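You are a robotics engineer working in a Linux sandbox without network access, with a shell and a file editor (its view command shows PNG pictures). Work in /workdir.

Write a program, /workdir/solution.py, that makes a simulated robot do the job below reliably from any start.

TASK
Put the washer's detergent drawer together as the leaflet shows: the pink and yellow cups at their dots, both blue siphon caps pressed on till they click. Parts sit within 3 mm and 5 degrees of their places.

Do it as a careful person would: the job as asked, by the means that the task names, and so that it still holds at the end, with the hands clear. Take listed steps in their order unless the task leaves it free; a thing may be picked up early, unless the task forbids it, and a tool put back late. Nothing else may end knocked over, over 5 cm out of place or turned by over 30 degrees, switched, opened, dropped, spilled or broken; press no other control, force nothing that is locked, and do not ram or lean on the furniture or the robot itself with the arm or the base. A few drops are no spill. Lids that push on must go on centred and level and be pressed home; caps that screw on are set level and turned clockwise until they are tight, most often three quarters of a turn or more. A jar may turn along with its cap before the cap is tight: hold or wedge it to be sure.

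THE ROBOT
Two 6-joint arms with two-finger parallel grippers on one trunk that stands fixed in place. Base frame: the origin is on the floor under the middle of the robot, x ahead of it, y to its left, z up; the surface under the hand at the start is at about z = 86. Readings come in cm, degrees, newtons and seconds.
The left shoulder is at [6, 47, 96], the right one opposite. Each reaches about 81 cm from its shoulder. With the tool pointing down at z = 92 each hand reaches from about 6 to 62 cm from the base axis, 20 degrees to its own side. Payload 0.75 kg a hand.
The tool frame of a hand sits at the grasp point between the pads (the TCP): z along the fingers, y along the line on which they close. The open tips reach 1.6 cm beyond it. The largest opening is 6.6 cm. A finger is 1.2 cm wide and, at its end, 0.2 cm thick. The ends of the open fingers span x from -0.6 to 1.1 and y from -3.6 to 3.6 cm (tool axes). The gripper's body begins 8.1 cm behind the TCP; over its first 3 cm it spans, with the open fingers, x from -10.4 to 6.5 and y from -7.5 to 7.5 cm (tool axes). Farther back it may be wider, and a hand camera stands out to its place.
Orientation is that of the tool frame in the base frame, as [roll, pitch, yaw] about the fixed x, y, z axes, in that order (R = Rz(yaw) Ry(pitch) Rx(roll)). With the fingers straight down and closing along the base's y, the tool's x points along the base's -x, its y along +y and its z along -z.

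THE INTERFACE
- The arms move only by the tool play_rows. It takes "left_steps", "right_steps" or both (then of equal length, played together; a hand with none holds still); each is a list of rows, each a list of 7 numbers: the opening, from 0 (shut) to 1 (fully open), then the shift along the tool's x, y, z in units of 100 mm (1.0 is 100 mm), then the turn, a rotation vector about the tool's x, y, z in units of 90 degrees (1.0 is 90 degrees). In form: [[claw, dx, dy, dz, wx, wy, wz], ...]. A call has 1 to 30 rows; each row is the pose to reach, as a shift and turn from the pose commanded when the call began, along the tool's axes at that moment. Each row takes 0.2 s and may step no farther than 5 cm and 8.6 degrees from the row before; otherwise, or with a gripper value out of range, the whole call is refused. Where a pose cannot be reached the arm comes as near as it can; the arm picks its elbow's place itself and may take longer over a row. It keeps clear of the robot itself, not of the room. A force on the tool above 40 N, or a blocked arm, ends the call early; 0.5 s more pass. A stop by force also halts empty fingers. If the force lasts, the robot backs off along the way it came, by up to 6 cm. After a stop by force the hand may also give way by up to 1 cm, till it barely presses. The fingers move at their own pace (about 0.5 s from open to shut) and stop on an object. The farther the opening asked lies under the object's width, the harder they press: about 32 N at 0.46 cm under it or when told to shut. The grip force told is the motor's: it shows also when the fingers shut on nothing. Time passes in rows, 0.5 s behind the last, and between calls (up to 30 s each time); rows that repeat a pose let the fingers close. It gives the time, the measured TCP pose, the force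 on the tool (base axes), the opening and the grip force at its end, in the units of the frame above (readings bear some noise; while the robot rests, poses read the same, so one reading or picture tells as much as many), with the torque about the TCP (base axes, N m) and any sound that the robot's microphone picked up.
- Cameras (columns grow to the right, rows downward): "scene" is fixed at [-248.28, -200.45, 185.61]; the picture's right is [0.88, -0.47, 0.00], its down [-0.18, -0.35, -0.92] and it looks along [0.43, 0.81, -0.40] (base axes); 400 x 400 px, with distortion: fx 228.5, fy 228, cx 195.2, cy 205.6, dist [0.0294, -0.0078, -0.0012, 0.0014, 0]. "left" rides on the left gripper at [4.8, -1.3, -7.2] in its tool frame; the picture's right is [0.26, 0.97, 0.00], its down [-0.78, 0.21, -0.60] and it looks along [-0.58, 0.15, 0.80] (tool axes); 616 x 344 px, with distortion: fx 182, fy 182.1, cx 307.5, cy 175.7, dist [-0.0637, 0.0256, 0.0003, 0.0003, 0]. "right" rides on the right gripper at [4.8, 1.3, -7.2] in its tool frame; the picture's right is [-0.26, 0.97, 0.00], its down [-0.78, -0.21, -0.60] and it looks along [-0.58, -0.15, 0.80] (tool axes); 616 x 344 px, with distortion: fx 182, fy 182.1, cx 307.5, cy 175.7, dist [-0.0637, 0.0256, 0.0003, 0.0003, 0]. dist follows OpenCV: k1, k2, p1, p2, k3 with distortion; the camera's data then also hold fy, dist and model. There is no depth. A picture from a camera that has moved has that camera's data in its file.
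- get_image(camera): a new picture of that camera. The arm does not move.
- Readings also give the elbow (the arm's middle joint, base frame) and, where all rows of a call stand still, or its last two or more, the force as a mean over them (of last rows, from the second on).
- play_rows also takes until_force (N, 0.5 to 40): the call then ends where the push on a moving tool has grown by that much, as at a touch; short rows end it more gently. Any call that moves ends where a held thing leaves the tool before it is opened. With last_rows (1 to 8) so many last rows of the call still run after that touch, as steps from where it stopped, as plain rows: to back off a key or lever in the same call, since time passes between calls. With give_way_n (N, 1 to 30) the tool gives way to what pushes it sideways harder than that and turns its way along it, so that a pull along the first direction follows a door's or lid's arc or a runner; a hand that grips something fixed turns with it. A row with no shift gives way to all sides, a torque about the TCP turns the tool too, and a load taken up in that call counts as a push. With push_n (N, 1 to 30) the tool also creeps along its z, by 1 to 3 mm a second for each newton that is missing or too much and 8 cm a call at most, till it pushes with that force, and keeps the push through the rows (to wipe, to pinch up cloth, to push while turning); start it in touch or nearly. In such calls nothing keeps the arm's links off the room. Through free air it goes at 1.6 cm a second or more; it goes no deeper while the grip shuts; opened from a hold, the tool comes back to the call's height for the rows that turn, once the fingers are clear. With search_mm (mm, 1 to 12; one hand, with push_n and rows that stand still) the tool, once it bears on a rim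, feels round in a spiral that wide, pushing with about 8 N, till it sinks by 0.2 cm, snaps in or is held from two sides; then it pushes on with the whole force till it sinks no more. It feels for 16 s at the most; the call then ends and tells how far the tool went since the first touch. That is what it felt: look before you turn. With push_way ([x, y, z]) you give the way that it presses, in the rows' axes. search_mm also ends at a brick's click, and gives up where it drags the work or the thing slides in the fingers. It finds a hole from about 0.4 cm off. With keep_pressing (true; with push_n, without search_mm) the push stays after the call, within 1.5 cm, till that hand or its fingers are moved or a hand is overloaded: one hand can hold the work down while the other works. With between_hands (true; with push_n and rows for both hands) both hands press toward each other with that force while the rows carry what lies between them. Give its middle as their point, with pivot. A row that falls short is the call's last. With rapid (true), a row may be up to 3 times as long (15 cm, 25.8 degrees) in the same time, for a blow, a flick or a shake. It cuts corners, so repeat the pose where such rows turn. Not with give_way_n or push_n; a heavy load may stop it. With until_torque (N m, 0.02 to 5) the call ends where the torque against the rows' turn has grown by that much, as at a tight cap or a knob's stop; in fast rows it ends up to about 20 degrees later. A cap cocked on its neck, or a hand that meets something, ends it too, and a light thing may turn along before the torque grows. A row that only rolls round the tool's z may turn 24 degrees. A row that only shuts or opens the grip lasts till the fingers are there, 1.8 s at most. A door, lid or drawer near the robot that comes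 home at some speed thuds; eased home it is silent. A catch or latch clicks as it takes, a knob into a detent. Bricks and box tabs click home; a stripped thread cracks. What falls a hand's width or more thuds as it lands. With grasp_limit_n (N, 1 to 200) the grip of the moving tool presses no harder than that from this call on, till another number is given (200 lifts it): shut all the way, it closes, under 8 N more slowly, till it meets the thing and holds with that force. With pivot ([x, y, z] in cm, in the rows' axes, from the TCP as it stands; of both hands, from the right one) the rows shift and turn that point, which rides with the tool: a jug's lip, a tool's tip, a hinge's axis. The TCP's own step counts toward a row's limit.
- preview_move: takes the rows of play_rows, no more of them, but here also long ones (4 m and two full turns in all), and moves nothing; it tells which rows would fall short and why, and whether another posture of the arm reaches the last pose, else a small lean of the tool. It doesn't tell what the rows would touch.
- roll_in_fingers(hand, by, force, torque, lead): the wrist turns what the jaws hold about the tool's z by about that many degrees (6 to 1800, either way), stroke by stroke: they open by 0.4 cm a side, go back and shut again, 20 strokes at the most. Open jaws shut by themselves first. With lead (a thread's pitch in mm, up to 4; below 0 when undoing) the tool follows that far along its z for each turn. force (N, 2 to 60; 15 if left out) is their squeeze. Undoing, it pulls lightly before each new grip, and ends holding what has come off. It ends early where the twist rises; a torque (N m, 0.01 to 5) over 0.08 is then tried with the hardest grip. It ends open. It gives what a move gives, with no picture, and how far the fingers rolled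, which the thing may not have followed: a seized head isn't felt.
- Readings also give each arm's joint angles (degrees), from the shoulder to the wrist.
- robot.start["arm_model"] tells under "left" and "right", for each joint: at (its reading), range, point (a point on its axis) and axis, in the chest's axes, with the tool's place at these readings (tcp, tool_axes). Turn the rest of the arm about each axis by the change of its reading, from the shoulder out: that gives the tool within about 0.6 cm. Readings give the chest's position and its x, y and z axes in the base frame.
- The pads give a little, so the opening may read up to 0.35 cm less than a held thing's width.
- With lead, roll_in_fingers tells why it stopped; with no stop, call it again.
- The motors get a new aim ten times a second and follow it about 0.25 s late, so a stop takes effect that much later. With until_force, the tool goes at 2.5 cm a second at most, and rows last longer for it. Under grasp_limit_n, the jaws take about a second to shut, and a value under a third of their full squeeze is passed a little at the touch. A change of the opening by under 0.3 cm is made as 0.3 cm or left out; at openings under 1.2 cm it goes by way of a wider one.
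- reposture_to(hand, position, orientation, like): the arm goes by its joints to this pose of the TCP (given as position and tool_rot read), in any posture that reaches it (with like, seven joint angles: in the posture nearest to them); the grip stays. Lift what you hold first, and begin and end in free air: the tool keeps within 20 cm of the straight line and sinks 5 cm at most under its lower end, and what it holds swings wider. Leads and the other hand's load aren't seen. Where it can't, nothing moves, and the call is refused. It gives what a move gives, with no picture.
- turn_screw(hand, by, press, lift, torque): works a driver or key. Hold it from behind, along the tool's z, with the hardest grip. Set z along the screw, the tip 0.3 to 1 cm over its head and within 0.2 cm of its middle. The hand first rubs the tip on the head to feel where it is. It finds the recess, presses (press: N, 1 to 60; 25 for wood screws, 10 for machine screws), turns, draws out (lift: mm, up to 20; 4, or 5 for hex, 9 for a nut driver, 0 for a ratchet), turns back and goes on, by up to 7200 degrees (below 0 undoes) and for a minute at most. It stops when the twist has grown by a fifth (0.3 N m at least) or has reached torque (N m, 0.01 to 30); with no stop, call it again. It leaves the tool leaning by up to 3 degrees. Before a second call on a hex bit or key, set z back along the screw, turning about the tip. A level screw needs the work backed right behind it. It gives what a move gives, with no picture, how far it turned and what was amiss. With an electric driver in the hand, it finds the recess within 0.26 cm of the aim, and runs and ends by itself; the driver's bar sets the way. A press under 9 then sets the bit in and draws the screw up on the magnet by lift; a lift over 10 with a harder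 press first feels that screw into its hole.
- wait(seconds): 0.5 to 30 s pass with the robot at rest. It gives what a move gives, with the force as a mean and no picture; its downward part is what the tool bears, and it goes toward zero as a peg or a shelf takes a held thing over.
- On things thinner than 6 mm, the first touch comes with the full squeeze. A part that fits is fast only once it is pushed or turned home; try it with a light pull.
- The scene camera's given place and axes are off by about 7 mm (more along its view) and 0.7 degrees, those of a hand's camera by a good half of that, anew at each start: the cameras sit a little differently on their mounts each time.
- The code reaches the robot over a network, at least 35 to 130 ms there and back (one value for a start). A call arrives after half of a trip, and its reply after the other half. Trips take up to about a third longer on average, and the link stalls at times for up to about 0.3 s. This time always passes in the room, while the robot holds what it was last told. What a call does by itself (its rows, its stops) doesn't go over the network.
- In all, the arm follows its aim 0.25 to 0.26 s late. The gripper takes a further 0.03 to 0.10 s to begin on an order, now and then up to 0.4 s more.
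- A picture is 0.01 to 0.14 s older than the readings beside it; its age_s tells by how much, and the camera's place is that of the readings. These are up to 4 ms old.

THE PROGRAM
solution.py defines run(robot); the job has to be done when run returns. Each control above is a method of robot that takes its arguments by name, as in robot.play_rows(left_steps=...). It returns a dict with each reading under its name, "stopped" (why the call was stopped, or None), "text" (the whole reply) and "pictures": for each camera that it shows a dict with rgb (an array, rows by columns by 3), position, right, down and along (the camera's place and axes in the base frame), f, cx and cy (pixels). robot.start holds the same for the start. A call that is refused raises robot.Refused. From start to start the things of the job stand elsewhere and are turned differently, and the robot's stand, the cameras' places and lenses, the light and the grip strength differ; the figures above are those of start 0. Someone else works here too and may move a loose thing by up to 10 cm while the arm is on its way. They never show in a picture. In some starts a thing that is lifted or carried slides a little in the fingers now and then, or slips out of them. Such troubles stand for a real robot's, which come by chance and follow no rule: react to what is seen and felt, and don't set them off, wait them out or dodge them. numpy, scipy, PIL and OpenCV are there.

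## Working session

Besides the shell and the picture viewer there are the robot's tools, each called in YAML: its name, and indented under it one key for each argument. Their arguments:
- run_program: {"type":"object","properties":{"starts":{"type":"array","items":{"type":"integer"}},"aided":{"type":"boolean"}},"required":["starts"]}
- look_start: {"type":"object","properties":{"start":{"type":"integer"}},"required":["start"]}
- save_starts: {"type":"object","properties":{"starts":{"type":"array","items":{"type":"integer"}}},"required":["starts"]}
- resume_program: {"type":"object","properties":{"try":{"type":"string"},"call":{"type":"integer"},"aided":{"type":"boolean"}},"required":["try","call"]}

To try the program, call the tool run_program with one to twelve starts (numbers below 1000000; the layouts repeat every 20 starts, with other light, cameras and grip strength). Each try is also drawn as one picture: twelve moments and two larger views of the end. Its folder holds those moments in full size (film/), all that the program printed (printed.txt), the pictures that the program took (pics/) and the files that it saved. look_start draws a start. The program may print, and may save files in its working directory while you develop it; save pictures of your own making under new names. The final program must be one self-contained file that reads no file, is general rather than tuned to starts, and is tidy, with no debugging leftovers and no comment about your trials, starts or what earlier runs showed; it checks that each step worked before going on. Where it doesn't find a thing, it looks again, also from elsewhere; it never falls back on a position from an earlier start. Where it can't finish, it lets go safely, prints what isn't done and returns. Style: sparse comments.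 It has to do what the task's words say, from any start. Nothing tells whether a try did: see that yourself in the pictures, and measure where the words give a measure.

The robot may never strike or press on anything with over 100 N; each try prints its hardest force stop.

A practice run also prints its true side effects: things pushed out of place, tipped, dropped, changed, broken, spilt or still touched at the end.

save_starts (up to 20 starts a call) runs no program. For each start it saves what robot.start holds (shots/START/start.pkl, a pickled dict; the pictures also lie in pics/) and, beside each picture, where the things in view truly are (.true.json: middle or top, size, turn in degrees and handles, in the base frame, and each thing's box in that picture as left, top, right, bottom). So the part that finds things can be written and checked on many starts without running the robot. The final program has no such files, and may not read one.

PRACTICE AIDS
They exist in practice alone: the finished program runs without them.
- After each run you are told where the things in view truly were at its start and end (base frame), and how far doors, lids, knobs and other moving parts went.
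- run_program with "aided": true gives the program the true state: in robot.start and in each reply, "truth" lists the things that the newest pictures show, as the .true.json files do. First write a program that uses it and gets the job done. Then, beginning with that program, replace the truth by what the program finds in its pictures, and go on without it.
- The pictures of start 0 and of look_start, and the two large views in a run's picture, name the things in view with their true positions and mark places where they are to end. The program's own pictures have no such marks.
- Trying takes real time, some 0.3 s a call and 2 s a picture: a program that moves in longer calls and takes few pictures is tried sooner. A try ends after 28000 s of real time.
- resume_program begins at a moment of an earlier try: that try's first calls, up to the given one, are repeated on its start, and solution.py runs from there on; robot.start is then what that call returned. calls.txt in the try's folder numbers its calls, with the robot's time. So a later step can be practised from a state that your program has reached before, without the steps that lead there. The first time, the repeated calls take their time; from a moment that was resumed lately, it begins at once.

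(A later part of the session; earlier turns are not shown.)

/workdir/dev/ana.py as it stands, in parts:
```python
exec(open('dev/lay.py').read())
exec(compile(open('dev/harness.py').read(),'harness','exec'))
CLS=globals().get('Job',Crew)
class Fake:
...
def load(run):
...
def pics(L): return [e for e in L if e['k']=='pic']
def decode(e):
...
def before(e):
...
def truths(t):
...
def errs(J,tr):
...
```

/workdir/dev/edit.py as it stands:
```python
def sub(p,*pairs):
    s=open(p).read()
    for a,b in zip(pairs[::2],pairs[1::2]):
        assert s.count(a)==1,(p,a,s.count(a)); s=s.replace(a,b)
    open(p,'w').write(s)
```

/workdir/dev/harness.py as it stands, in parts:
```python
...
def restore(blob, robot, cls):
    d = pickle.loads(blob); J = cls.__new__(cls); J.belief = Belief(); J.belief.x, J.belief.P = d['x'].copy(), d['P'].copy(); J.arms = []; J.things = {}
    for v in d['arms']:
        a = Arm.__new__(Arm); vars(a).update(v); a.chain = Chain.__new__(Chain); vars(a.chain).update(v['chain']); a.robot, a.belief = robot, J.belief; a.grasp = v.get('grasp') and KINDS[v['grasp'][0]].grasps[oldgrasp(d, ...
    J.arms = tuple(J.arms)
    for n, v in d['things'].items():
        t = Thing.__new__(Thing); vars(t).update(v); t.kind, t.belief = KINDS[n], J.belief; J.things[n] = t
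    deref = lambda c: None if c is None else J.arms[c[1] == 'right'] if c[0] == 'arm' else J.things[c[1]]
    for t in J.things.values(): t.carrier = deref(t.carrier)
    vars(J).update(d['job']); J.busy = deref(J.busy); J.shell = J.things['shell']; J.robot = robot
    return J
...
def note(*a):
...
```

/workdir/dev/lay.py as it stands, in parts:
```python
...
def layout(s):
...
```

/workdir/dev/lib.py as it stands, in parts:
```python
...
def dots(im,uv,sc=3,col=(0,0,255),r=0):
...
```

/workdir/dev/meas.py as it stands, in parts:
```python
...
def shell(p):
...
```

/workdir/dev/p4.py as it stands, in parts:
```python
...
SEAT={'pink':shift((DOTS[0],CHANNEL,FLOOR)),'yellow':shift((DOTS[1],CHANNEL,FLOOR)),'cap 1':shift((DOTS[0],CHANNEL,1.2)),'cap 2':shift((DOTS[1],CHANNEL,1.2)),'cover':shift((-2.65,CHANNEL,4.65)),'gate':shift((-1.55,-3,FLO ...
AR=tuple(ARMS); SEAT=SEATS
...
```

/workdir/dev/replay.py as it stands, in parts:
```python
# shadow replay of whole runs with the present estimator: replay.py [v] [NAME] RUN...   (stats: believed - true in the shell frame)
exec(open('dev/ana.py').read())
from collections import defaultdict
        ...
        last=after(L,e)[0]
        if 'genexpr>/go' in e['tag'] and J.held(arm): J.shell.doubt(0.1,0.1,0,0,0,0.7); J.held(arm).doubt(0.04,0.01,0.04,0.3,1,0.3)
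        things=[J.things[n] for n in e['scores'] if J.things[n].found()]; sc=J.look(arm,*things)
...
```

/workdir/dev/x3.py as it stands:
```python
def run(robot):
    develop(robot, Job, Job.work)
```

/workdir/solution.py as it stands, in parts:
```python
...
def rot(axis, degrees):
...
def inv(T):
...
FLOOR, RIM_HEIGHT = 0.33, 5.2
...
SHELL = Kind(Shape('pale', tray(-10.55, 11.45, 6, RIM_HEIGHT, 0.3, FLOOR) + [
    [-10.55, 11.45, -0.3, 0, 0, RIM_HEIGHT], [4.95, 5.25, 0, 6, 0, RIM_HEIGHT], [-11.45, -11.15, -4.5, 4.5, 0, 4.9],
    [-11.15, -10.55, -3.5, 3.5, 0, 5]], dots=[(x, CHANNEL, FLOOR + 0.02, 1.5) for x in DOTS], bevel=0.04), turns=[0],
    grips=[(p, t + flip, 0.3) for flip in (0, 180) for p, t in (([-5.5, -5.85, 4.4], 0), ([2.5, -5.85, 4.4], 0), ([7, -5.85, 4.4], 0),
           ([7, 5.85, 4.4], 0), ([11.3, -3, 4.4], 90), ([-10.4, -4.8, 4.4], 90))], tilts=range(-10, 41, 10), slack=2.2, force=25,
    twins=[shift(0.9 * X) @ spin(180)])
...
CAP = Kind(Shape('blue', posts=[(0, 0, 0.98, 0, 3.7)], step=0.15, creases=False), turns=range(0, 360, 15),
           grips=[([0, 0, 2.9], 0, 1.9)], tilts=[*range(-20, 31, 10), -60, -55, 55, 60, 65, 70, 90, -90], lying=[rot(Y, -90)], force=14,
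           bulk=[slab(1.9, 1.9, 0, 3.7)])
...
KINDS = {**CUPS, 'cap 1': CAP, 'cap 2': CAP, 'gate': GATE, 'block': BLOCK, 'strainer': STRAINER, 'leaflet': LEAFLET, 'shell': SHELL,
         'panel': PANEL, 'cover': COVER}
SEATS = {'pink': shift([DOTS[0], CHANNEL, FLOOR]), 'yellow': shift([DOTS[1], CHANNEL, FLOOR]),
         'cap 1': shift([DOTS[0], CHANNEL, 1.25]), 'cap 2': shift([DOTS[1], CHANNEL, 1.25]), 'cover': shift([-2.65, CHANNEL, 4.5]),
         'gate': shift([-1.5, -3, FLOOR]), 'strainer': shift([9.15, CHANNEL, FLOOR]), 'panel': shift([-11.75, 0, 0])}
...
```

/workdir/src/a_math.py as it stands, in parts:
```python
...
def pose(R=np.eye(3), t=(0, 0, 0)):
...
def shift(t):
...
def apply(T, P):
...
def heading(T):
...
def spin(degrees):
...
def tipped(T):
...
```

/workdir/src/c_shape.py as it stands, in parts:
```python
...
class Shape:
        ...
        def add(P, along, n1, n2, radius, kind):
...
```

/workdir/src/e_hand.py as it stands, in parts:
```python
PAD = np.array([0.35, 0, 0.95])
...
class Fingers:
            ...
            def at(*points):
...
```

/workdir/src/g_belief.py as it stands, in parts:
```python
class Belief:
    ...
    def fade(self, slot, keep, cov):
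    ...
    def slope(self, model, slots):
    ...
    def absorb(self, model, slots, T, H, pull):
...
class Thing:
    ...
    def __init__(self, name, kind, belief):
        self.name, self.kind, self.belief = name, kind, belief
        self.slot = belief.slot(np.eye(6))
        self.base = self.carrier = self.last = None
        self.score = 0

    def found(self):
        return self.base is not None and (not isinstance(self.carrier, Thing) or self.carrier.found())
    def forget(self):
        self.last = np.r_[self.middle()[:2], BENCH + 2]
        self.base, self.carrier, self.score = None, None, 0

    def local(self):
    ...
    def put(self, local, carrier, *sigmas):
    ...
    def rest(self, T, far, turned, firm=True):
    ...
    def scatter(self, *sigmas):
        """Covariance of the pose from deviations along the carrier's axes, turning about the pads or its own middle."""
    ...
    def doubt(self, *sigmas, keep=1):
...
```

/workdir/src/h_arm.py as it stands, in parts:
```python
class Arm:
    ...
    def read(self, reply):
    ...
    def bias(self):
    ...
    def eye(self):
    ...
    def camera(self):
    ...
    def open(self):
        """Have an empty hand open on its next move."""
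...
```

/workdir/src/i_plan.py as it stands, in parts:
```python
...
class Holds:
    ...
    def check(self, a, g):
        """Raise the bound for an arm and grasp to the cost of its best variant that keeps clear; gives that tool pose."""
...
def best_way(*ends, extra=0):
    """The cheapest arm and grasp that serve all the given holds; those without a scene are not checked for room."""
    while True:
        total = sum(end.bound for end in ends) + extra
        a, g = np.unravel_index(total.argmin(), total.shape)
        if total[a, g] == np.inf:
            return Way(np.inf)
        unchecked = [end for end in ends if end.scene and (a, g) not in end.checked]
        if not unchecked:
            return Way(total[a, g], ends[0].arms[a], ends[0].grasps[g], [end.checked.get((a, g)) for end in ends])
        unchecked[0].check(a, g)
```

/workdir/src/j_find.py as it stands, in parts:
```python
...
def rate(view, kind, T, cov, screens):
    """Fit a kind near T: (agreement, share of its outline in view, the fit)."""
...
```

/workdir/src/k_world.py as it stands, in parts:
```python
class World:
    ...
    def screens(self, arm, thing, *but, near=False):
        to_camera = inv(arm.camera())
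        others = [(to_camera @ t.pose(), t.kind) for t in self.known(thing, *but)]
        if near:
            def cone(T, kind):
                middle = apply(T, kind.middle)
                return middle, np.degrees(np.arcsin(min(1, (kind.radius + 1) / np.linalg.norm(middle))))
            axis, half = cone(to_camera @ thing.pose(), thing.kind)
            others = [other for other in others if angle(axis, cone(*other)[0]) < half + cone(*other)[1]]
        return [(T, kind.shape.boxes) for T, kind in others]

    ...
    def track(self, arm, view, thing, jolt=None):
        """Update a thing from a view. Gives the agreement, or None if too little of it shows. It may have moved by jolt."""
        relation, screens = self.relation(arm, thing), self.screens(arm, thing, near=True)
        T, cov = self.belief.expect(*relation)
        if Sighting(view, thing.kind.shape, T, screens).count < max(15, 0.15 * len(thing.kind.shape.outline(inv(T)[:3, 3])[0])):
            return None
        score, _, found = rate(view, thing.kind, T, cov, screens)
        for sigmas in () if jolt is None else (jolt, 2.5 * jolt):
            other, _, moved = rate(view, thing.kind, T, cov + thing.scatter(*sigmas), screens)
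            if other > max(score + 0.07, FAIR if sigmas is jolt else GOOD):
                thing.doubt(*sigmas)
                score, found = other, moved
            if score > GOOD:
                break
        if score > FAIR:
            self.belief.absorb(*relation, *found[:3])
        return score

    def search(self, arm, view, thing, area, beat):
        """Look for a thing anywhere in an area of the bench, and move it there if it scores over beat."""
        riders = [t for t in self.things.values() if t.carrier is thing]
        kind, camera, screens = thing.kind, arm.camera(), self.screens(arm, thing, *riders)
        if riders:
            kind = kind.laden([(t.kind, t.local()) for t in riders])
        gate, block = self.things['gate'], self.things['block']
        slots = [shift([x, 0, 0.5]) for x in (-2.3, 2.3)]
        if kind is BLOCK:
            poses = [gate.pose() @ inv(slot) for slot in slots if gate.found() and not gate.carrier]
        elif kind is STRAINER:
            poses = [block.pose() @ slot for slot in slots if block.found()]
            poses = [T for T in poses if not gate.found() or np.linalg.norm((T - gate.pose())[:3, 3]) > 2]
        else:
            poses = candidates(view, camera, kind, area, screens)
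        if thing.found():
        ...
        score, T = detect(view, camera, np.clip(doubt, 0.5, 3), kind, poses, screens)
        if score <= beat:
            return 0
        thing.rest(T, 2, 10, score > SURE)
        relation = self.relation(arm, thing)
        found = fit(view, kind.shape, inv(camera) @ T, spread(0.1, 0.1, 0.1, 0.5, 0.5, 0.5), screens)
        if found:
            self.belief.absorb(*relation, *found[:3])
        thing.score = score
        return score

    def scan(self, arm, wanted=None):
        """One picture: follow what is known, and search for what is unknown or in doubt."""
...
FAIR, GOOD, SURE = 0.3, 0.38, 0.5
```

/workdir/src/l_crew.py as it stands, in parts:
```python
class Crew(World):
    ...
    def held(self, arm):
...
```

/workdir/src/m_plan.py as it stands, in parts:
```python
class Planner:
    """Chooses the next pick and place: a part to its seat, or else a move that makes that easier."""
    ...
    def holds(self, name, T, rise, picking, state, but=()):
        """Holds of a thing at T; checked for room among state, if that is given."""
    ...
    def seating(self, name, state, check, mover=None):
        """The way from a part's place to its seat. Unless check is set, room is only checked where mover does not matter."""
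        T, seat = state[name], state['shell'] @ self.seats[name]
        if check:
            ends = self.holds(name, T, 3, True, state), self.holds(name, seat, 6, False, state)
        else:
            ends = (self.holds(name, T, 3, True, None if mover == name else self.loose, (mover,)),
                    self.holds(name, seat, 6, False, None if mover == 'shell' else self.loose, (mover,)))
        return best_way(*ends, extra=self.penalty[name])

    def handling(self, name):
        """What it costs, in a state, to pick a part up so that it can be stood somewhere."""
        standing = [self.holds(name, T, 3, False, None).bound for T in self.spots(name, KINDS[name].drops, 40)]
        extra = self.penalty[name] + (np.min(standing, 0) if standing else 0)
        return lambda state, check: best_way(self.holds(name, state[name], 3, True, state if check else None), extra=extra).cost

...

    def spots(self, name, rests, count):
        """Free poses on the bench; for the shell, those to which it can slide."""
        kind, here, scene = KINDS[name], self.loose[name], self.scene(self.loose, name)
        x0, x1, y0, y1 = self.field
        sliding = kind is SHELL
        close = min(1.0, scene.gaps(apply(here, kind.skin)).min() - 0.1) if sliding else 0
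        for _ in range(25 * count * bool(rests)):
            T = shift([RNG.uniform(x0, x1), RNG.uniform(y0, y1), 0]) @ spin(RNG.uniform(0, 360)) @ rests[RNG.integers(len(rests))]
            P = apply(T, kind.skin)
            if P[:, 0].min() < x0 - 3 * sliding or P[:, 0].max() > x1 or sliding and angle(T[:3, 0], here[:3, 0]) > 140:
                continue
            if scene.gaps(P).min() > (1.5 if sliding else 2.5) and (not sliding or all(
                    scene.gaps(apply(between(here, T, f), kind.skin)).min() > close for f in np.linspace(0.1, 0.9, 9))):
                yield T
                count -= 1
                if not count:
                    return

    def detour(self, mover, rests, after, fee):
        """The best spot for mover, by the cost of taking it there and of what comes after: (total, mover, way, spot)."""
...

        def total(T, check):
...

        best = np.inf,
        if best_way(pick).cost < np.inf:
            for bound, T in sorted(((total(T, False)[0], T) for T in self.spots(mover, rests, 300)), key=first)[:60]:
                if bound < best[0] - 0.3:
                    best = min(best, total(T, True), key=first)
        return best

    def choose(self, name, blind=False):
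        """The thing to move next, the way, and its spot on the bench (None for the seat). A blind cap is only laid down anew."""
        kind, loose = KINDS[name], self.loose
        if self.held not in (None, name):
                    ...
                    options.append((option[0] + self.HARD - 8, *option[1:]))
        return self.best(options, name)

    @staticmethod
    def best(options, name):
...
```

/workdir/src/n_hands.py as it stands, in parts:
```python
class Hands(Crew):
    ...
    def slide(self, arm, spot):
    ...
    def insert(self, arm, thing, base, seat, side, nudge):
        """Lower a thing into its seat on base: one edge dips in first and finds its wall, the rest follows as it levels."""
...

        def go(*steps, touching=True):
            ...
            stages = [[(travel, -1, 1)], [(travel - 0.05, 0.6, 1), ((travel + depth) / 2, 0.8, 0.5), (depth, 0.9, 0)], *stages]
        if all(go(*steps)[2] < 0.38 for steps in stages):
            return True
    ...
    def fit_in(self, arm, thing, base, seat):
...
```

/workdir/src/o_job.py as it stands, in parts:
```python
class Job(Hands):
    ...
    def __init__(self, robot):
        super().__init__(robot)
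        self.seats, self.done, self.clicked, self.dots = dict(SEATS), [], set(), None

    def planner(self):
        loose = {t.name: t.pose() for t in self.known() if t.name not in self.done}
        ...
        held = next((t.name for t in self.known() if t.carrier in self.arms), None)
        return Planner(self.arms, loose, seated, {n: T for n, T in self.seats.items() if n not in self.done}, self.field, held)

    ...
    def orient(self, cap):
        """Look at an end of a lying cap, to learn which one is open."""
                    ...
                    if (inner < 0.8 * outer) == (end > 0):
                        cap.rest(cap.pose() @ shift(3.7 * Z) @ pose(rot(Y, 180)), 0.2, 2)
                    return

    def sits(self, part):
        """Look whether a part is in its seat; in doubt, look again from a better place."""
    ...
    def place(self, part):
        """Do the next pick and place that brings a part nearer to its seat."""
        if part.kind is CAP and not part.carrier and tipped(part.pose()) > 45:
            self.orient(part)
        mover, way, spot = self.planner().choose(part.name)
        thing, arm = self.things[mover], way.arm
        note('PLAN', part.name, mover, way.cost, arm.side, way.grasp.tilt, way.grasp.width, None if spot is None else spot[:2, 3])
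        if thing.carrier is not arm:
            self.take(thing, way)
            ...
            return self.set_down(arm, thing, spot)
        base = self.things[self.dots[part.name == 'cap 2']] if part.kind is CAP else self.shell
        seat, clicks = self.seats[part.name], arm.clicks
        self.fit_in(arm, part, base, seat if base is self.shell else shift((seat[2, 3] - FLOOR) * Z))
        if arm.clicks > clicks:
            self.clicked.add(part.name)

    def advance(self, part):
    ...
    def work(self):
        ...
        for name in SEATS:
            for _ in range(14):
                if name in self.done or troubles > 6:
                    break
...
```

```bash
cd /workdir && export OMP_NUM_THREADS=1 && python3 - <<'E'
exec(open('dev/edit.py').read())
sub('src/m_plan.py','''        return best_way(*ends, extra=self.penalty[name])
''','''        sideways = np.array([np.inf if KINDS[name] is CAP and abs(grasp.tilt) > 45 else 0 for grasp in KINDS[name].grasps])
        return best_way(*ends, extra=self.penalty[name] + sideways)
''')
E
F='s/|pi [lr][0-5]\.[0-9]*\/[0-9]* //; s/|ye [lr][0-5]\.[0-9]*\/[0-9]* //; s/|\(co\|ga\|st\|pa\) [lr][0-4]\.[0-9]*\/[0-9]* //g; s/ [lr]\?[0-4]\.[0-9]\/[0-9]*//g; s/|ca \[ca/|[/g'; python3 dev/p4.py | sed "$F"; python3 dev/p4.py all flip | sed "$F" | grep -E "FAIL|\] \[.*\] \["
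```

```text
 0 |[ l4 -55] |[ l4 50] |co [sh l0 34,8,94] |st r10.2/45 t14
 1 |[ l4 -55] |[ l4 -55] t9
 2 |[ l4 -55] |[ l7 65] |co [co r5 -20] |st [sh l1 43,7,3] l7.1/45 t16
 3 |[ l4 60] |[ r0 90e] [ca l4 55] |co [co r1 5] |st r5.1/40 t22
 4 |ye [sh l0 50,25,-33] |[ l4 -55] |ca |co [co r2 30] |ga [sh l0 45,11,-46] |st r6.5/45 |pa l6.0/40 t16
 5 |ca |[ l4 -55] |co [sh l0 34,5,161] t9
 6 |[ r0 -90] [ca l4 -55] |[ r5 -55] |co [co r0 10] |ga l5.4/45 |pa [pa r1 -10] t27
 7 |[ l4 -55] |[ r5 60] |co r5.4/30 t8
 8 |[ l4 50] |[ r4 -55] |co [sh l0 32,7,-89] [sh l1 38,6,151] t18
 9 |[ l4 -55] |[ r0 90] [ca l4 -55] |co [co r1 5] |pa [sh l0 35,8,18] t27
10 |[ l4 -55] |[ r0 90e] [ca l4 -55] |co [sh l0 30,9,-88] [co r3 -20] |pa l5.3/40 t25
11 |[ l4 55] |[ l4 -55] |co [sh l0 45,18,-65] l10.1/50 |pa l5.2/40 t18
12 |[ l0 90e] [ca r3 50] |[ l4 50] |co [co r1 10] |st r6.2/45 |pa [pa r2 -5] t21
13 |[ l4 -55] |[ r4 50] |co [sh l0 36,4,-16] t12
14 |ye [sh l0 46,4,-103] |[ l0 90e] [ca l4 55] |[ r0 -90] [ca l4 50] |co [sh l0 35,1,-81] |pa [sh l2 39,8,46] t39
15 |ca |[ r0 -90] [ca r4 50] |co [sh l1 37,6,28] r6.9/25 |st l6.3/40 t19
16 |ca |[ l7 -55] |co [sh l0 30,7,-92] r10.0/25 t12
17 |[ l4 65] |[ r0 -90] [ca r4 50] |co [sh l0 33,7,5] |st l5.2/40 t20
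18 |ca |[ l8 65] |co FAIL |pa [sh l0 43,13,-42] t17
19 |[ l0 90e] [ca l4 55] |[ l5 -55] |co [sh l2 45,15,52] r6.7/50 t25
 4 |ye [sh l0 50,24,-39] |[ l0 90e] [ca l4 50] |ca |co [co r3 30] |ga [sh l1 44,5,7] |st FAIL t31
13 |[ l0 90] [ca l4 50] |[ r0 90e] [ca l4 -55] |co [sh l0 29,3,-92] |pa [sh l1 36,5,45] t31
```

```bash
cd /workdir && export OMP_NUM_THREADS=1 && cat > dev/p5.py <<'E'
exec(open('dev/p4.py').read().split("def one")[0])
s=int(sys.argv[1]); name=sys.argv[2]; Lo=layout(s)
loose={n.replace('cap','cap '):T for n,(k,T) in Lo.items()}
P=np.vstack([apply(T,k.skin) for n,(k,T) in Lo.items() if n!='leaflet']); field=(P[:,0].min(),P[:,0].max(),P[:,1].min(),P[:,1].max()+5); print(np.round(field))
seated={}
for n in SEAT:
    if n==name: break
    del loose[n]; seated[n]=SEAT[n]
if len(sys.argv)>3: loose['shell']=at(*map(float,sys.argv[3].split(',')))
for n,T in loose.items(): print(n,T[:2,3].round(1),round(heading(T)),end='; ')
p=Planner(AR,loose,seated,{k:v for k,v in SEAT.items() if k not in seated},field,{k:0 for k in KINDS})
H=p.holds(name,loose[name],3,True,loose); print('\nunchecked',[(a,g.width,g.tilt,round(H.bound[a,k],1)) for a in (0,1) for k,g in enumerate(H.grasps) if H.bound[a,k]<99])
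print('checked',[(a,g.width,g.tilt,round(H.check(a,k)[0],1)) for a in (0,1) for k,g in enumerate(H.grasps) if H.check(a,k)[0]<99])
print('handling',p.handling(name)(loose,True),'spots',len(list(p.spots(name,KINDS[name].drops,300))),len(list(p.spots('shell',SHELL.drops,300))))
for mover in (name,'shell'):
    o=p.detour(mover,KINDS[mover].drops,lambda st,c:p.seating(name,st,c,mover).cost,0); print(mover,o[0],o[3][:2,3] if len(o)>1 else '')
E
python3 dev/p5.py 18 cover | sed 's/np.float64//g';  python3 dev/p5.py 4 strainer 44,5,7 | sed 's/np.float64//g'
```

```text
[ 32.  56. -15.  44.]
shell [48.8 16.1] -83; gate [35.4 -2.4] -79; strainer [36.3 -6.9] -79; cover [50.7 -7.5] -90; panel [43.4 -6.9] -7; block [35.9 -4.7] -79; leaflet [ 30.7 -38.3] -2; 
unchecked [(0, 1.4, -20, (11.1)), (0, 1.4, 25, (10.4)), (0, 1.4, 30, (10.0)), (0, 1.4, 35, (9.9)), (0, 1.4, 40, (8.8)), (0, 1.4, 45, (8.7)), (0, 1.4, 50, (8.9)), (0, 3.6, 25, (10.7)), (0, 3.6, 30, (9.9)), (0, 3.6, 35, (8.1)), (0, 3.6, 40, (7.7)), (0, 3.6, 45, (6.2)), (0, 3.6, 50, (6.0)), (1, 1.4, -20, (0.8)), (1, 1.4, -15, (1.2)), (1, 1.4, -10, (2.0)), (1, 1.4, -5, (4.0)), (1, 1.4, 0, (5.1)), (1, 1.4, 5, (3.7)), (1, 1.4, 10, (2.2)), (1, 1.4, 15, (1.1)), (1, 1.4, 20, (0.7)), (1, 1.4, 25, (0.7)), (1, 1.4, 30, (0.9)), (1, 1.4, 35, (1.2)), (1, 1.4, 40, (1.7)), (1, 1.4, 45, (2.2)), (1, 1.4, 50, (2.8)), (1, 3.6, -20, (0.9)), (1, 3.6, -15, (1.3)), (1, 3.6, -10, (2.2)), (1, 3.6, -5, (3.7)), (1, 3.6, 0, (4.6)), (1, 3.6, 5, (3.6)), (1, 3.6, 10, (2.5)), (1, 3.6, 15, (1.4)), (1, 3.6, 20, (1.0)), (1, 3.6, 25, (0.8)), (1, 3.6, 30, (0.9)), (1, 3.6, 35, (1.2)), (1, 3.6, 40, (1.7)), (1, 3.6, 45, (2.2)), (1, 3.6, 50, (2.7))]
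[ 35.  67. -17.  36.]
shell [44.  5.] 7; strainer [ 44.7 -14.8] -94; panel [43.7 -4.9] -88; block [ 44.9 -12.5] -94; leaflet [ 39.3 -41.5] -1; 
unchecked [(1, 1.4, -20, (0.5)), (1, 1.4, -15, (0.4)), (1, 1.4, -10, (0.4)), (1, 1.4, -5, (0.1)), (1, 1.4, 0, (0.0)), (1, 1.4, 5, (0.0)), (1, 1.4, 10, (0.1)), (1, 1.4, 15, (0.2)), (1, 1.4, 20, (0.4)), (1, 1.4, 25, (0.6)), (1, 1.4, 30, (0.9)), (1, 1.4, 35, (1.3)), (1, 1.4, 40, (1.7)), (1, 1.4, 45, (2.2)), (1, 2.8, -20, (0.5)), (1, 2.8, -15, (0.3)), (1, 2.8, -10, (0.3)), (1, 2.8, -5, (0.1)), (1, 2.8, 0, (0.0)), (1, 2.8, 5, (0.0)), (1, 2.8, 10, (0.1)), (1, 2.8, 15, (0.2)), (1, 2.8, 20, (0.4)), (1, 2.8, 25, (0.6)), (1, 2.8, 30, (0.9)), (1, 2.8, 35, (1.3)), (1, 2.8, 40, (1.7)), (1, 2.8, 45, (2.2))]Traceback (most recent call last):
  File "/workdir/dev/p5.py", line 13, in <module>
    print('checked',[(a,g.width,g.tilt,round(H.check(a,k)[0],1)) for a in (0,1) for k,g in enumerate(H.grasps) if H.check(a,k)[0]<99])
                                                                                                                  ~~~~~~~~~~~~^^^
TypeError: 'NoneType' object is not subscriptable
Traceback (most recent call last):
  File "/workdir/dev/p5.py", line 13, in <module>
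    print('checked',[(a,g.width,g.tilt,round(H.check(a,k)[0],1)) for a in (0,1) for k,g in enumerate(H.grasps) if H.check(a,k)[0]<99])
                                                                                                                  ~~~~~~~~~~~~^^^
TypeError: 'NoneType' object is not subscriptable
```

```bash
cd /workdir && export OMP_NUM_THREADS=1 && python3 - <<'E'
s=open('dev/p5.py').read().split('\n')
s=[l for l in s if not l.startswith("print('checked'") and not l.startswith('H=p.holds')]
s.insert(-4,"H=p.holds(name,loose[name],3,True,loose); [H.check(a,k) for a in (0,1) for k in range(len(H.grasps))]; print('\\nchecked',[(a,g.width,g.tilt,round(float(H.bound[a,k]),1)) for a in (0,1) for k,g in enumerate(H.grasps) if H.bound[a,k]<99])")
open('dev/p5.py','w').write('\n'.join(s))
E
python3 dev/p5.py 18 cover | tail -4;  python3 dev/p5.py 4 strainer 44,5,7 | tail -4
```

```text
checked [(1, 1.4, -20, 1.2), (1, 1.4, -15, 1.5), (1, 1.4, -10, 2.9), (1, 1.4, 10, 3.9), (1, 1.4, 15, 2.8), (1, 3.6, -10, 8.2), (1, 3.6, -5, 7.4), (1, 3.6, 0, 5.4), (1, 3.6, 5, 6.0), (1, 3.6, 10, 7.3)]
handling 2.5849912141767106 spots 300 300
cover inf 
shell inf 
checked [(1, 1.4, -20, 0.5), (1, 1.4, -15, 0.4), (1, 1.4, -10, 0.4), (1, 1.4, -5, 1.0), (1, 1.4, 0, 2.5), (1, 1.4, 5, 2.1), (1, 1.4, 10, 0.7), (1, 1.4, 15, 0.2), (1, 1.4, 20, 0.4), (1, 1.4, 25, 0.6), (1, 1.4, 30, 0.9), (1, 1.4, 35, 1.3), (1, 1.4, 40, 1.7), (1, 1.4, 45, 2.2), (1, 2.8, -20, 2.0), (1, 2.8, -15, 1.1), (1, 2.8, -10, 1.6), (1, 2.8, -5, 2.0), (1, 2.8, 0, 1.9), (1, 2.8, 5, 1.5), (1, 2.8, 10, 1.3), (1, 2.8, 15, 1.4), (1, 2.8, 20, 2.2), (1, 2.8, 25, 3.4)]
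handling 0.21379025626421938 spots 0 300
strainer inf 
shell 7.008829273212682 [46.076 11.648]
```

```bash
cd /workdir && export OMP_NUM_THREADS=1 && python3 - <<'E'
exec(open('dev/edit.py').read())
sub('src/m_plan.py','''    def spots(self, name, rests, count):
        """Free poses on the bench; for the shell, those to which it can slide."""
''','''    def spots(self, name, rests, count, near=()):
        """Free poses on the bench, anywhere or near given ones; for the shell, those to which it can slide."""
''','''            P = apply(T, kind.skin)
            if P[:, 0].min() < x0 - 3 * sliding or''','''            if near:
                T = near[RNG.integers(len(near))]
                T = shift(T[:3, 3] + RNG.normal(0, 2, 3) * [1, 1, 0]) @ spin(RNG.normal(0, 12)) @ pose(T[:3, :3])
            P = apply(T, kind.skin)
            if P[:, 0].min() < x0 - min(3, kind.radius / 5) - sliding or''',
'''        best = np.inf,
        if best_way(pick).cost < np.inf:
            for bound, T in sorted(((total(T, False)[0], T) for T in self.spots(mover, rests, 300)), key=first)[:60]:
                if bound < best[0] - 0.3:
                    best = min(best, total(T, True), key=first)
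        return best
''','''        best = np.inf,
        for attempt in range(4 * (best_way(pick).cost < np.inf)):
            spots = self.spots(mover, rests, 60, best[3:]) if best[0] < np.inf else self.spots(mover, rests, 300)
            for bound, T in sorted(((total(T, False)[0], T) for T in spots), key=first)[:60]:
                if bound < best[0] - 0.3:
                    best = min(best, total(T, True), key=first)
            if attempt and best[0] < np.inf:
                break
        return best
''','''        return self.best(options, name)

    @staticmethod''','''        if min(options, key=first)[0] == np.inf:
            options += [self.detour(mover, KINDS[mover].drops, lambda state, check: RNG.uniform(0, 2) + np.linalg.norm(
                (state[name] - state['shell'])[:3, 3]) / 4, 0) for mover in (name, 'shell')]
        return self.best(options, name)

    @staticmethod''')
E
F='s/|pi [lr][0-5]\.[0-9]*\/[0-9]* //; s/|ye [lr][0-5]\.[0-9]*\/[0-9]* //; s/|\(co\|ga\|st\|pa\) [lr][0-4]\.[0-9]*\/[0-9]* //g; s/ [lr]\?[0-4]\.[0-9]\/[0-9]*//g; s/|ca \[ca/|[/g; s/|\[ [lr][0-9] -\?[0-9]*e\?\]\( \[ca [lr][0-9] -\?[0-9]*\]\)\? //g'; python3 dev/p4.py 0,2,4,6,8,10,11,12,14,16,18,19 | sed "$F"
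```

```text
 0 |co [sh l0 33,5,87] |st r5.4/35 t39
 2 |co [co r4 -20] |st [sh l1 42,6,-0] l7.1/45 t50
 4 |ye [sh l0 50,24,-28] |ca |co [sh l1 44,10,42] |ga [sh l1 45,5,1] |st [sh l1 42,12,-62] |pa l6.0/40 t40
 6 |co [sh l0 39,3,-176] |pa [sh l0 36,7,72] t100
 8 |co [sh l0 34,6,-4] t37
10 |co [sh l0 30,7,-91] [co r3 -20] |pa l5.3/40 t95
11 |co [sh l0 36,16,5] l10.0/50 |pa l5.0/40 t46
12 |co [co r1 10] |st r6.2/45 |pa [pa r1 10] t70
14 |ye [sh l0 46,4,-103] |co [sh l1 38,2,143] t103
16 |ca |co [sh l0 29,8,-87] [sh l0 35,7,52] |st l5.1/45 t25
18 |ca |co [pa r3 20] [sh l0 44,20,-57] [co r2 15] t85
19 |co [sh l1 44,16,56] r6.7/50 t85
```

```bash
cd /workdir && export OMP_NUM_THREADS=1 && python3 - <<'E'
exec(open('dev/edit.py').read())
sub('src/g_belief.py','''        self.score = 0

    def found''','''        self.score, self.sided = 0, False

    def found''',"self.base, self.carrier, self.score = None, None, 0","self.base, self.carrier, self.score, self.sided = None, None, 0, False")
sub('src/k_world.py',"        thing.score = score\n","        thing.score, thing.sided = score, False\n")
sub('src/o_job.py',"dict(SEATS), [], set(), None\n","dict(SEATS), [], set(), None\n        self.penalty = {name: np.zeros((2, len(kind.grasps))) for name, kind in KINDS.items()}\n",
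"self.field, held)","self.field, self.penalty, held)",
'''                        cap.rest(cap.pose() @ shift(3.7 * Z) @ pose(rot(Y, 180)), 0.2, 2)
                    return
''','''                        cap.rest(cap.pose() @ shift(3.7 * Z) @ pose(rot(Y, 180)), 0.2, 2)
                    cap.sided = True
                    return
''','''        if part.kind is CAP and not part.carrier and tipped(part.pose()) > 45:
            self.orient(part)
        mover, way, spot = self.planner().choose(part.name)
        thing, arm = self.things[mover], way.arm
        note('PLAN', part.name, mover, way.cost, arm.side, way.grasp.tilt, way.grasp.width, None if spot is None else spot[:2, 3])
        if thing.carrier''','''        lying = part.kind is CAP and not part.carrier and tipped(part.pose()) > 45
        if lying and not part.sided:
            self.orient(part)
        mover, way, spot = self.planner().choose(part.name, blind=lying and not part.sided)
        note('PLAN', part.name, mover, way.cost, way.arm.side, way.grasp.tilt, way.grasp.width, None if spot is None else spot[:2, 3])
        try:
            self.move(self.things[mover], way, spot)
        except Trouble as trouble:
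            alike = [g.width == way.grasp.width and abs(g.tilt - way.grasp.tilt) <= 10 for g in KINDS[mover].grasps]
            self.penalty[mover][self.arms.index(way.arm)] += (1.5 if isinstance(trouble, Lost) else 5) * np.array(alike)
            raise

    def move(self, thing, way, spot):
        arm = way.arm
        if thing.carrier''','''        base = self.things[self.dots[part.name == 'cap 2']] if part.kind is CAP else self.shell
        seat, clicks = self.seats[part.name], arm.clicks
        self.fit_in(arm, part, base, seat if base is self.shell else shift((seat[2, 3] - FLOOR) * Z))
        if arm.clicks > clicks:
            self.clicked.add(part.name)
''','''        base = self.things[self.dots[thing.name == 'cap 2']] if thing.kind is CAP else self.shell
        seat, clicks = self.seats[thing.name], arm.clicks
        self.fit_in(arm, thing, base, seat if base is self.shell else shift((seat[2, 3] - FLOOR) * Z))
        if arm.clicks > clicks:
            self.clicked.add(thing.name)
''')
sub('dev/harness.py',"vars(t).update(v); t.kind","t.sided=False; vars(t).update(v); t.kind","    vars(J).update(d['job']);","    J.penalty = {name: np.zeros((2, len(kind.grasps))) for name, kind in KINDS.items()}; vars(J).update(d['job']);")
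sub('dev/replay.py',"if 'genexpr>/go' in e['tag'] and J.held(arm):","if 'genexpr>/go' in e['tag'] and J.held(arm) and J.shell.found():")
E
cat dev/s1.py; cat > dev/s1.py <<'E'
# survey replay: s1.py GLOB [v]
exec(open('dev/ana.py').read())
REC=Fake(); REC.n=0
for a in sys.argv[2:]:
    if a.startswith('x='): exec(a[2:])
for run in sorted(sum([glob.glob('runs/'+g) for g in sys.argv[1].split(',')],[])):
    L=load(run); P=[e for e in pics(L) if 'survey' in e['tag'] or len(pics(L))<9]
    if not P or not P[0].get('pre'): continue
    J,_=before(P[0]); tr=[(k,T) for e in P for k,T,o in truths(e['truth'])]; t0=time.time()
    for e in P:
        a0=before(e)[1]; arm=J.arms[e['side']=='right']; J.robot.pic=decode(e); arm.width,arm.travelled,arm.q=a0.width,a0.travelled,a0.q
        J.scan(arm)
        if 'v' in sys.argv: print('   ',e['side'][0],errs(J,tr),arm.bias().round(1))
    if hasattr(J,'review'): J.review()
    print(run[5:],errs(J,tr).replace(' 0.',' .').replace('/0.','/.'),'t%.0f'%(time.time()-t0),[a.bias().round(1).tolist() for a in J.arms] if 'b' in sys.argv else '')
E
python3 dev/s1.py 015_start3 v; ls runs | cut -d_ -f1 | uniq -c | tr '\n' ' '
```

```text
exec(open('dev/ana.py').read())
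import multiprocessing as mp
def one(run):
    L=load(run); P=pics(L); tr=alltruth(L); J,_=before(P[0]); out=''; ims=[]; t0=time.time()
    for e in P:
        arm=J.arms[e['side']=='right']; _,a=before(e); arm.q,arm.width,arm.travelled=a.q,a.width,a.travelled; arm.robot.pic=decode(e)
        v=J.scan(arm); ims.append(draw(J,arm,v,1.05))
        if len(sys.argv)>2 or e is P[-1]: out+=f"{run[-7:]} {e['side'][0]}"+errs(J,tr)+f' t{time.time()-t0:.0f}\n'
    return out,ims
if __name__=='__main__':
    cv2.setNumThreads(1)
    with mp.Pool(2) as p: R=p.map(one,sorted(sum([glob.glob('runs/'+g) for g in sys.argv[1].split(',')],[])))
    for o,_ in R: print(o,end='')
    sheet(sum([ims for _,ims in R[:2]],[]),3)
    r  pin - yel 0.54/2.8 cap1 0.86/1.7 cap2 0.83/2.0 gat 0.54/1.5 blo 0.72/1.5 str 0.62/1.3 lea - she 0.44/3.4 pan 0.70/1.8 cov 0.76/2.0 [-1.  -0.6 -0.6  1.6  1.8  0.1]
    r  pin - yel 0.54/1.9 cap1 0.86/1.4 cap2 0.83/1.6 gat 0.54/1.5 blo 0.72/1.5 str 0.62/1.3 lea 0.83/1.6 she 0.44/2.2 pan 0.70/1.6 cov 0.76/1.9 [ 0.1 -0.1 -1.2  0.8  1.3  1.9]
    r  pin - yel 0.54/1.9 cap1 0.86/1.5 cap2 0.83/1.6 gat 0.54/1.6 blo 0.72/1.6 str 0.62/1.5 lea 0.83/1.6 she 0.53/1.8 pan 0.70/1.6 cov 0.76/1.7 [ 0.5 -0.8  0.   0.9  1.6  3. ]
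    l  pin 0.50/2.8 yel 0.54/2.6 cap1 0.86/1.9 cap2 0.83/2.1 gat 0.54/1.9 blo 0.72/1.9 str 0.45/1.8 lea 0.83/1.9 she 0.53/2.6 pan 0.70/2.0 cov 0.76/2.1 [-0.4 -1.3  0.7  2.4  3.9 -2.2]
    l  pin 0.50/2.5 yel 0.54/2.3 cap1 0.86/1.8 cap2 0.83/2.0 gat 0.54/1.8 blo 0.72/1.8 str 0.45/1.7 lea 0.83/1.8 she 0.53/2.3 pan 0.70/1.9 cov 0.76/2.0 [-0.5 -0.9  0.5  2.1  4.1 -2.9]
    l  pin 0.50/2.4 yel 0.54/2.3 cap1 0.86/1.8 cap2 0.83/2.0 gat 0.54/1.8 blo 0.72/1.8 str 0.45/1.7 lea 0.83/1.7 she 0.53/2.3 pan 0.70/1.9 cov 0.76/1.9 [-0.3 -0.7  0.3  2.2  3.7 -2.4]
015_start3  pin .50/2.4 yel .54/2.3 cap1 .86/1.8 cap2 .83/2.0 gat .54/1.8 blo .72/1.8 str .45/1.7 lea .83/1.7 she .53/2.3 pan .70/1.9 cov .76/1.9 t20 
      1 002       1 003       1 004       1 005       1 006       1 007       3 008       1 009       8 010       2 011       2 012       2 013       2 014       6 015 
```

```bash
cd /workdir && export OMP_NUM_THREADS=1 && python3 dev/replay.py v=pink v=yel 015_start3 2>&1 | sed 's/  */ /g; s/\b0\././g' | head -24; python3 dev/s1.py '010*,014*,015*' | cut -c1-170
```

```text
start3 24 pink take .72/.48 tilt 1.1/0 dz -.04 
start3 26 pink take .50/.37 tilt 1.2/0 dz -.08 
start3 28 pink place .42/.35 tilt 1.3/0 dz -.10 
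start3 31 pink advanc .41/.29 tilt 1.4/0 dz -.06 
start3 34 pink place .51/.37 tilt 2.1/2 dz -.01 [-.09 .03 . ]
start3 36 pink insert .56/.37 tilt 8.5/8 dz -.05 [-.02 .03 -.04]
start3 38 pink insert .63/.45 tilt 15.8/15 dz -.05 [-.08 -.04 -.04]
start3 40 pink insert .60/.43 tilt 24.5/24 dz -.12 [-.1 .02 -.11]
start3 42 pink <genex .63/.43 tilt 24.6/25 dz -.13 [-.06 -.02 -.12]
start3 44 pink <genex .61/.44 tilt 17.4/17 dz -.04 [-.02 -.03 -.04]
start3 46 pink <genex .34/.10 tilt 22.8/34 dz -.45 [-.02 -.11 -.44]
start3 48 pink <genex .35/.25 tilt 21.2/35 dz -.61 [ .03 -.09 -.6 ]
start3 51 pink insert .33/.26 tilt 15.6/29 dz -.62 [ .04 -.13 -.62]
start3 53 pink insert .34/.27 tilt 15.8/29 dz -.57 [-.05 -.08 -.56]
start3 55 pink <genex .34/.27 tilt 16.5/29 dz -.53 [-.01 -.09 -.52]
start3 57 pink <genex .55/.24 tilt 36.2/36 dz .02 [. .01 .03]
start3 59 pink <genex .51/.26 tilt 35.9/36 dz -.01 [ .02 .08 -. ]
start3 61 pink <genex .51/.18 tilt 36.0/36 dz -.02 [-.06 .03 -.01]
start3 64 pink insert .54/.22 tilt 44.2/44 dz -.02 [-.02 .04 -.01]
start3 66 pink <genex .53/.22 tilt 44.2/44 dz .06 [.02 .01 .07]
start3 68 pink <genex .55/.26 tilt 37.4/37 dz .04 [.01 .05 .05]
start3 70 pink <genex .54/.18 tilt 36.9/37 dz .04 [-.03 .05 .05]
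start3 72 pink <genex .47/.13 tilt 47.3/49 dz .05 [-.04 .05 .06]
start3 75 pink insert .53/.06 tilt 43.9/43 dz .00 [-.07 .01 .01]Traceback (most recent call last):
  File "/workdir/dev/s1.py", line 7, in <module>
    L=load(run); P=[e for e in pics(L) if 'survey' in e['tag'] or len(pics(L))<9]
  File "<string>", line 9, in load
FileNotFoundError: [Errno 2] No such file or directory: 'runs/010_start0/log.pkl'
```

```bash
cd /workdir && export OMP_NUM_THREADS=1 && python3 - <<'E'
exec(open('dev/edit.py').read())
sub('src/k_world.py','''            if score > GOOD:
                break
        if score > FAIR:
            self.belief.absorb(*relation, *found[:3])
        return score
''','''            if score > GOOD:
                break
        if jolt is not None and thing.carrier is arm and score < GOOD:
            turned = [thing.pose() @ inv(thing.local()) @ shift(PAD) @ pose(rot(Y, a)) @ shift(-PAD) @ thing.local() for a in (-45, -30, -15, 15, 30, 45)]
            other, _, moved = max((rate(view, thing.kind, inv(arm.camera()) @ S, cov + thing.scatter(*jolt), screens) for S in turned), key=first)
            if other > max(score + 0.1, GOOD):
                thing.put(arm.eye() @ moved[0], arm, *jolt)
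                score, found = other, moved
                note('TURNED', thing.name)
        elif jolt is not None and thing.carrier is not arm and score < SURE - 0.05:
            A = self.belief.slope(*relation)[1][:, arm.offsets]
            other, _, moved = rate(view, thing.kind, T, cov + A @ A.T + thing.scatter(*jolt), screens)
            if other > max(score + 0.12, SURE):
                self.belief.fade(arm.offsets, 1, np.eye(6))
                thing.doubt(*jolt)
                score, found = other, moved
                note('RECAL', thing.name)
        if score > (GOOD if jolt is None else FAIR):
            self.belief.absorb(*relation, *found[:3])
        return score
''')
sub('src/n_hands.py',"        if all(go(*steps)[2] < 0.38 for steps in stages):","        if all(go(*steps)[2] < (0.6 if steps[0][0] == 0 and travel > 1 else 0.38) for steps in stages):")
sub('src/o_job.py',"for _ in range(14):","for _ in range(20):","troubles > 6","troubles > 12")
sub('dev/s1.py',"    L=load(run);","    if not os.path.exists(run+'/log.pkl'): continue\n    L=load(run);")
E
dev/build.sh dev/harness.py dev/x3.py; (python3 dev/s1.py '010*,011*' > /tmp/a 2>&1 & python3 dev/s1.py '014*,015*' > /tmp/b 2>&1; wait); cat /tmp/a /tmp/b | cut -c5-160
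```

```text
eback (most recent call last):
le "/workdir/dev/s1.py", line 8, in <module>
L=load(run); P=[e for e in pics(L) if 'survey' in e['tag'] or len(pics(L))<9]
                           ~~~~^^^
le "<string>", line 10, in pics
Error: tuple indices must be integers or slices, not str
start19  pin .58/.9 yel .57/.7 cap1 .95/.5 cap2 .84/.6 gat .38/.4 blo .66/.4 str .45/.5 lea .77/.5 she .52/.6 pan .56/.4 cov .77/.6 t24 
start5  pin .60/1.6 yel .66/1.3 cap1 .91/1.2 cap2 .87/1.3 gat .55/1.0 blo .70/1.0 str .68/.9 lea .68/.8 she .54/1.5 pan .71/.8 cov .84/.6 t13 
start0  pin .51/.8 yel .59/.6 cap1 .97/.3 cap2 .84/.1 gat .53/.2 blo .79/.2 str .64/.4 lea .84/.8 she .53/.6 pan .45/.3 cov .74/.4 t20 
start1  pin .57/.5 yel .59/.6 cap1 .93/.7 cap2 .92/.7 gat .55/.7 blo .67/.8 str .63/.7 lea .85/1.1 she .54/.5 pan .73/.7 cov .80/.8 t14 
start2  pin .55/.8 yel .58/.6 cap1 .82/.3 cap2 .81/.3 gat .55/.3 blo .75/.2 str .51/.3 lea .81/.2 she .55/.8 pan .59/.4 cov .73/.4 t20 
start3  pin .51/2.4 yel .55/2.3 cap1 .86/1.7 cap2 .83/1.9 gat .53/1.6 blo .72/1.6 str .45/1.5 lea .84/1.5 she .52/2.3 pan .69/1.7 cov .76/1.8 t20 
start4  pin .61/1.2 yel .60/.8 cap1 .80/.6 cap2 .70/.5 gat .60/.4 blo .65/.4 str .53/.3 lea .80/.8 she .53/.6 pan .58/.4 cov .80/.4 t25 
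start6  pin .53/.1 yel .54/.2 cap1 .78/.3 cap2 .83/.3 gat .48/.5 blo .67/.3 str .45/.5 lea .81/.3 she .52/.2 pan .60/.3 cov .67/.2 t25 
```

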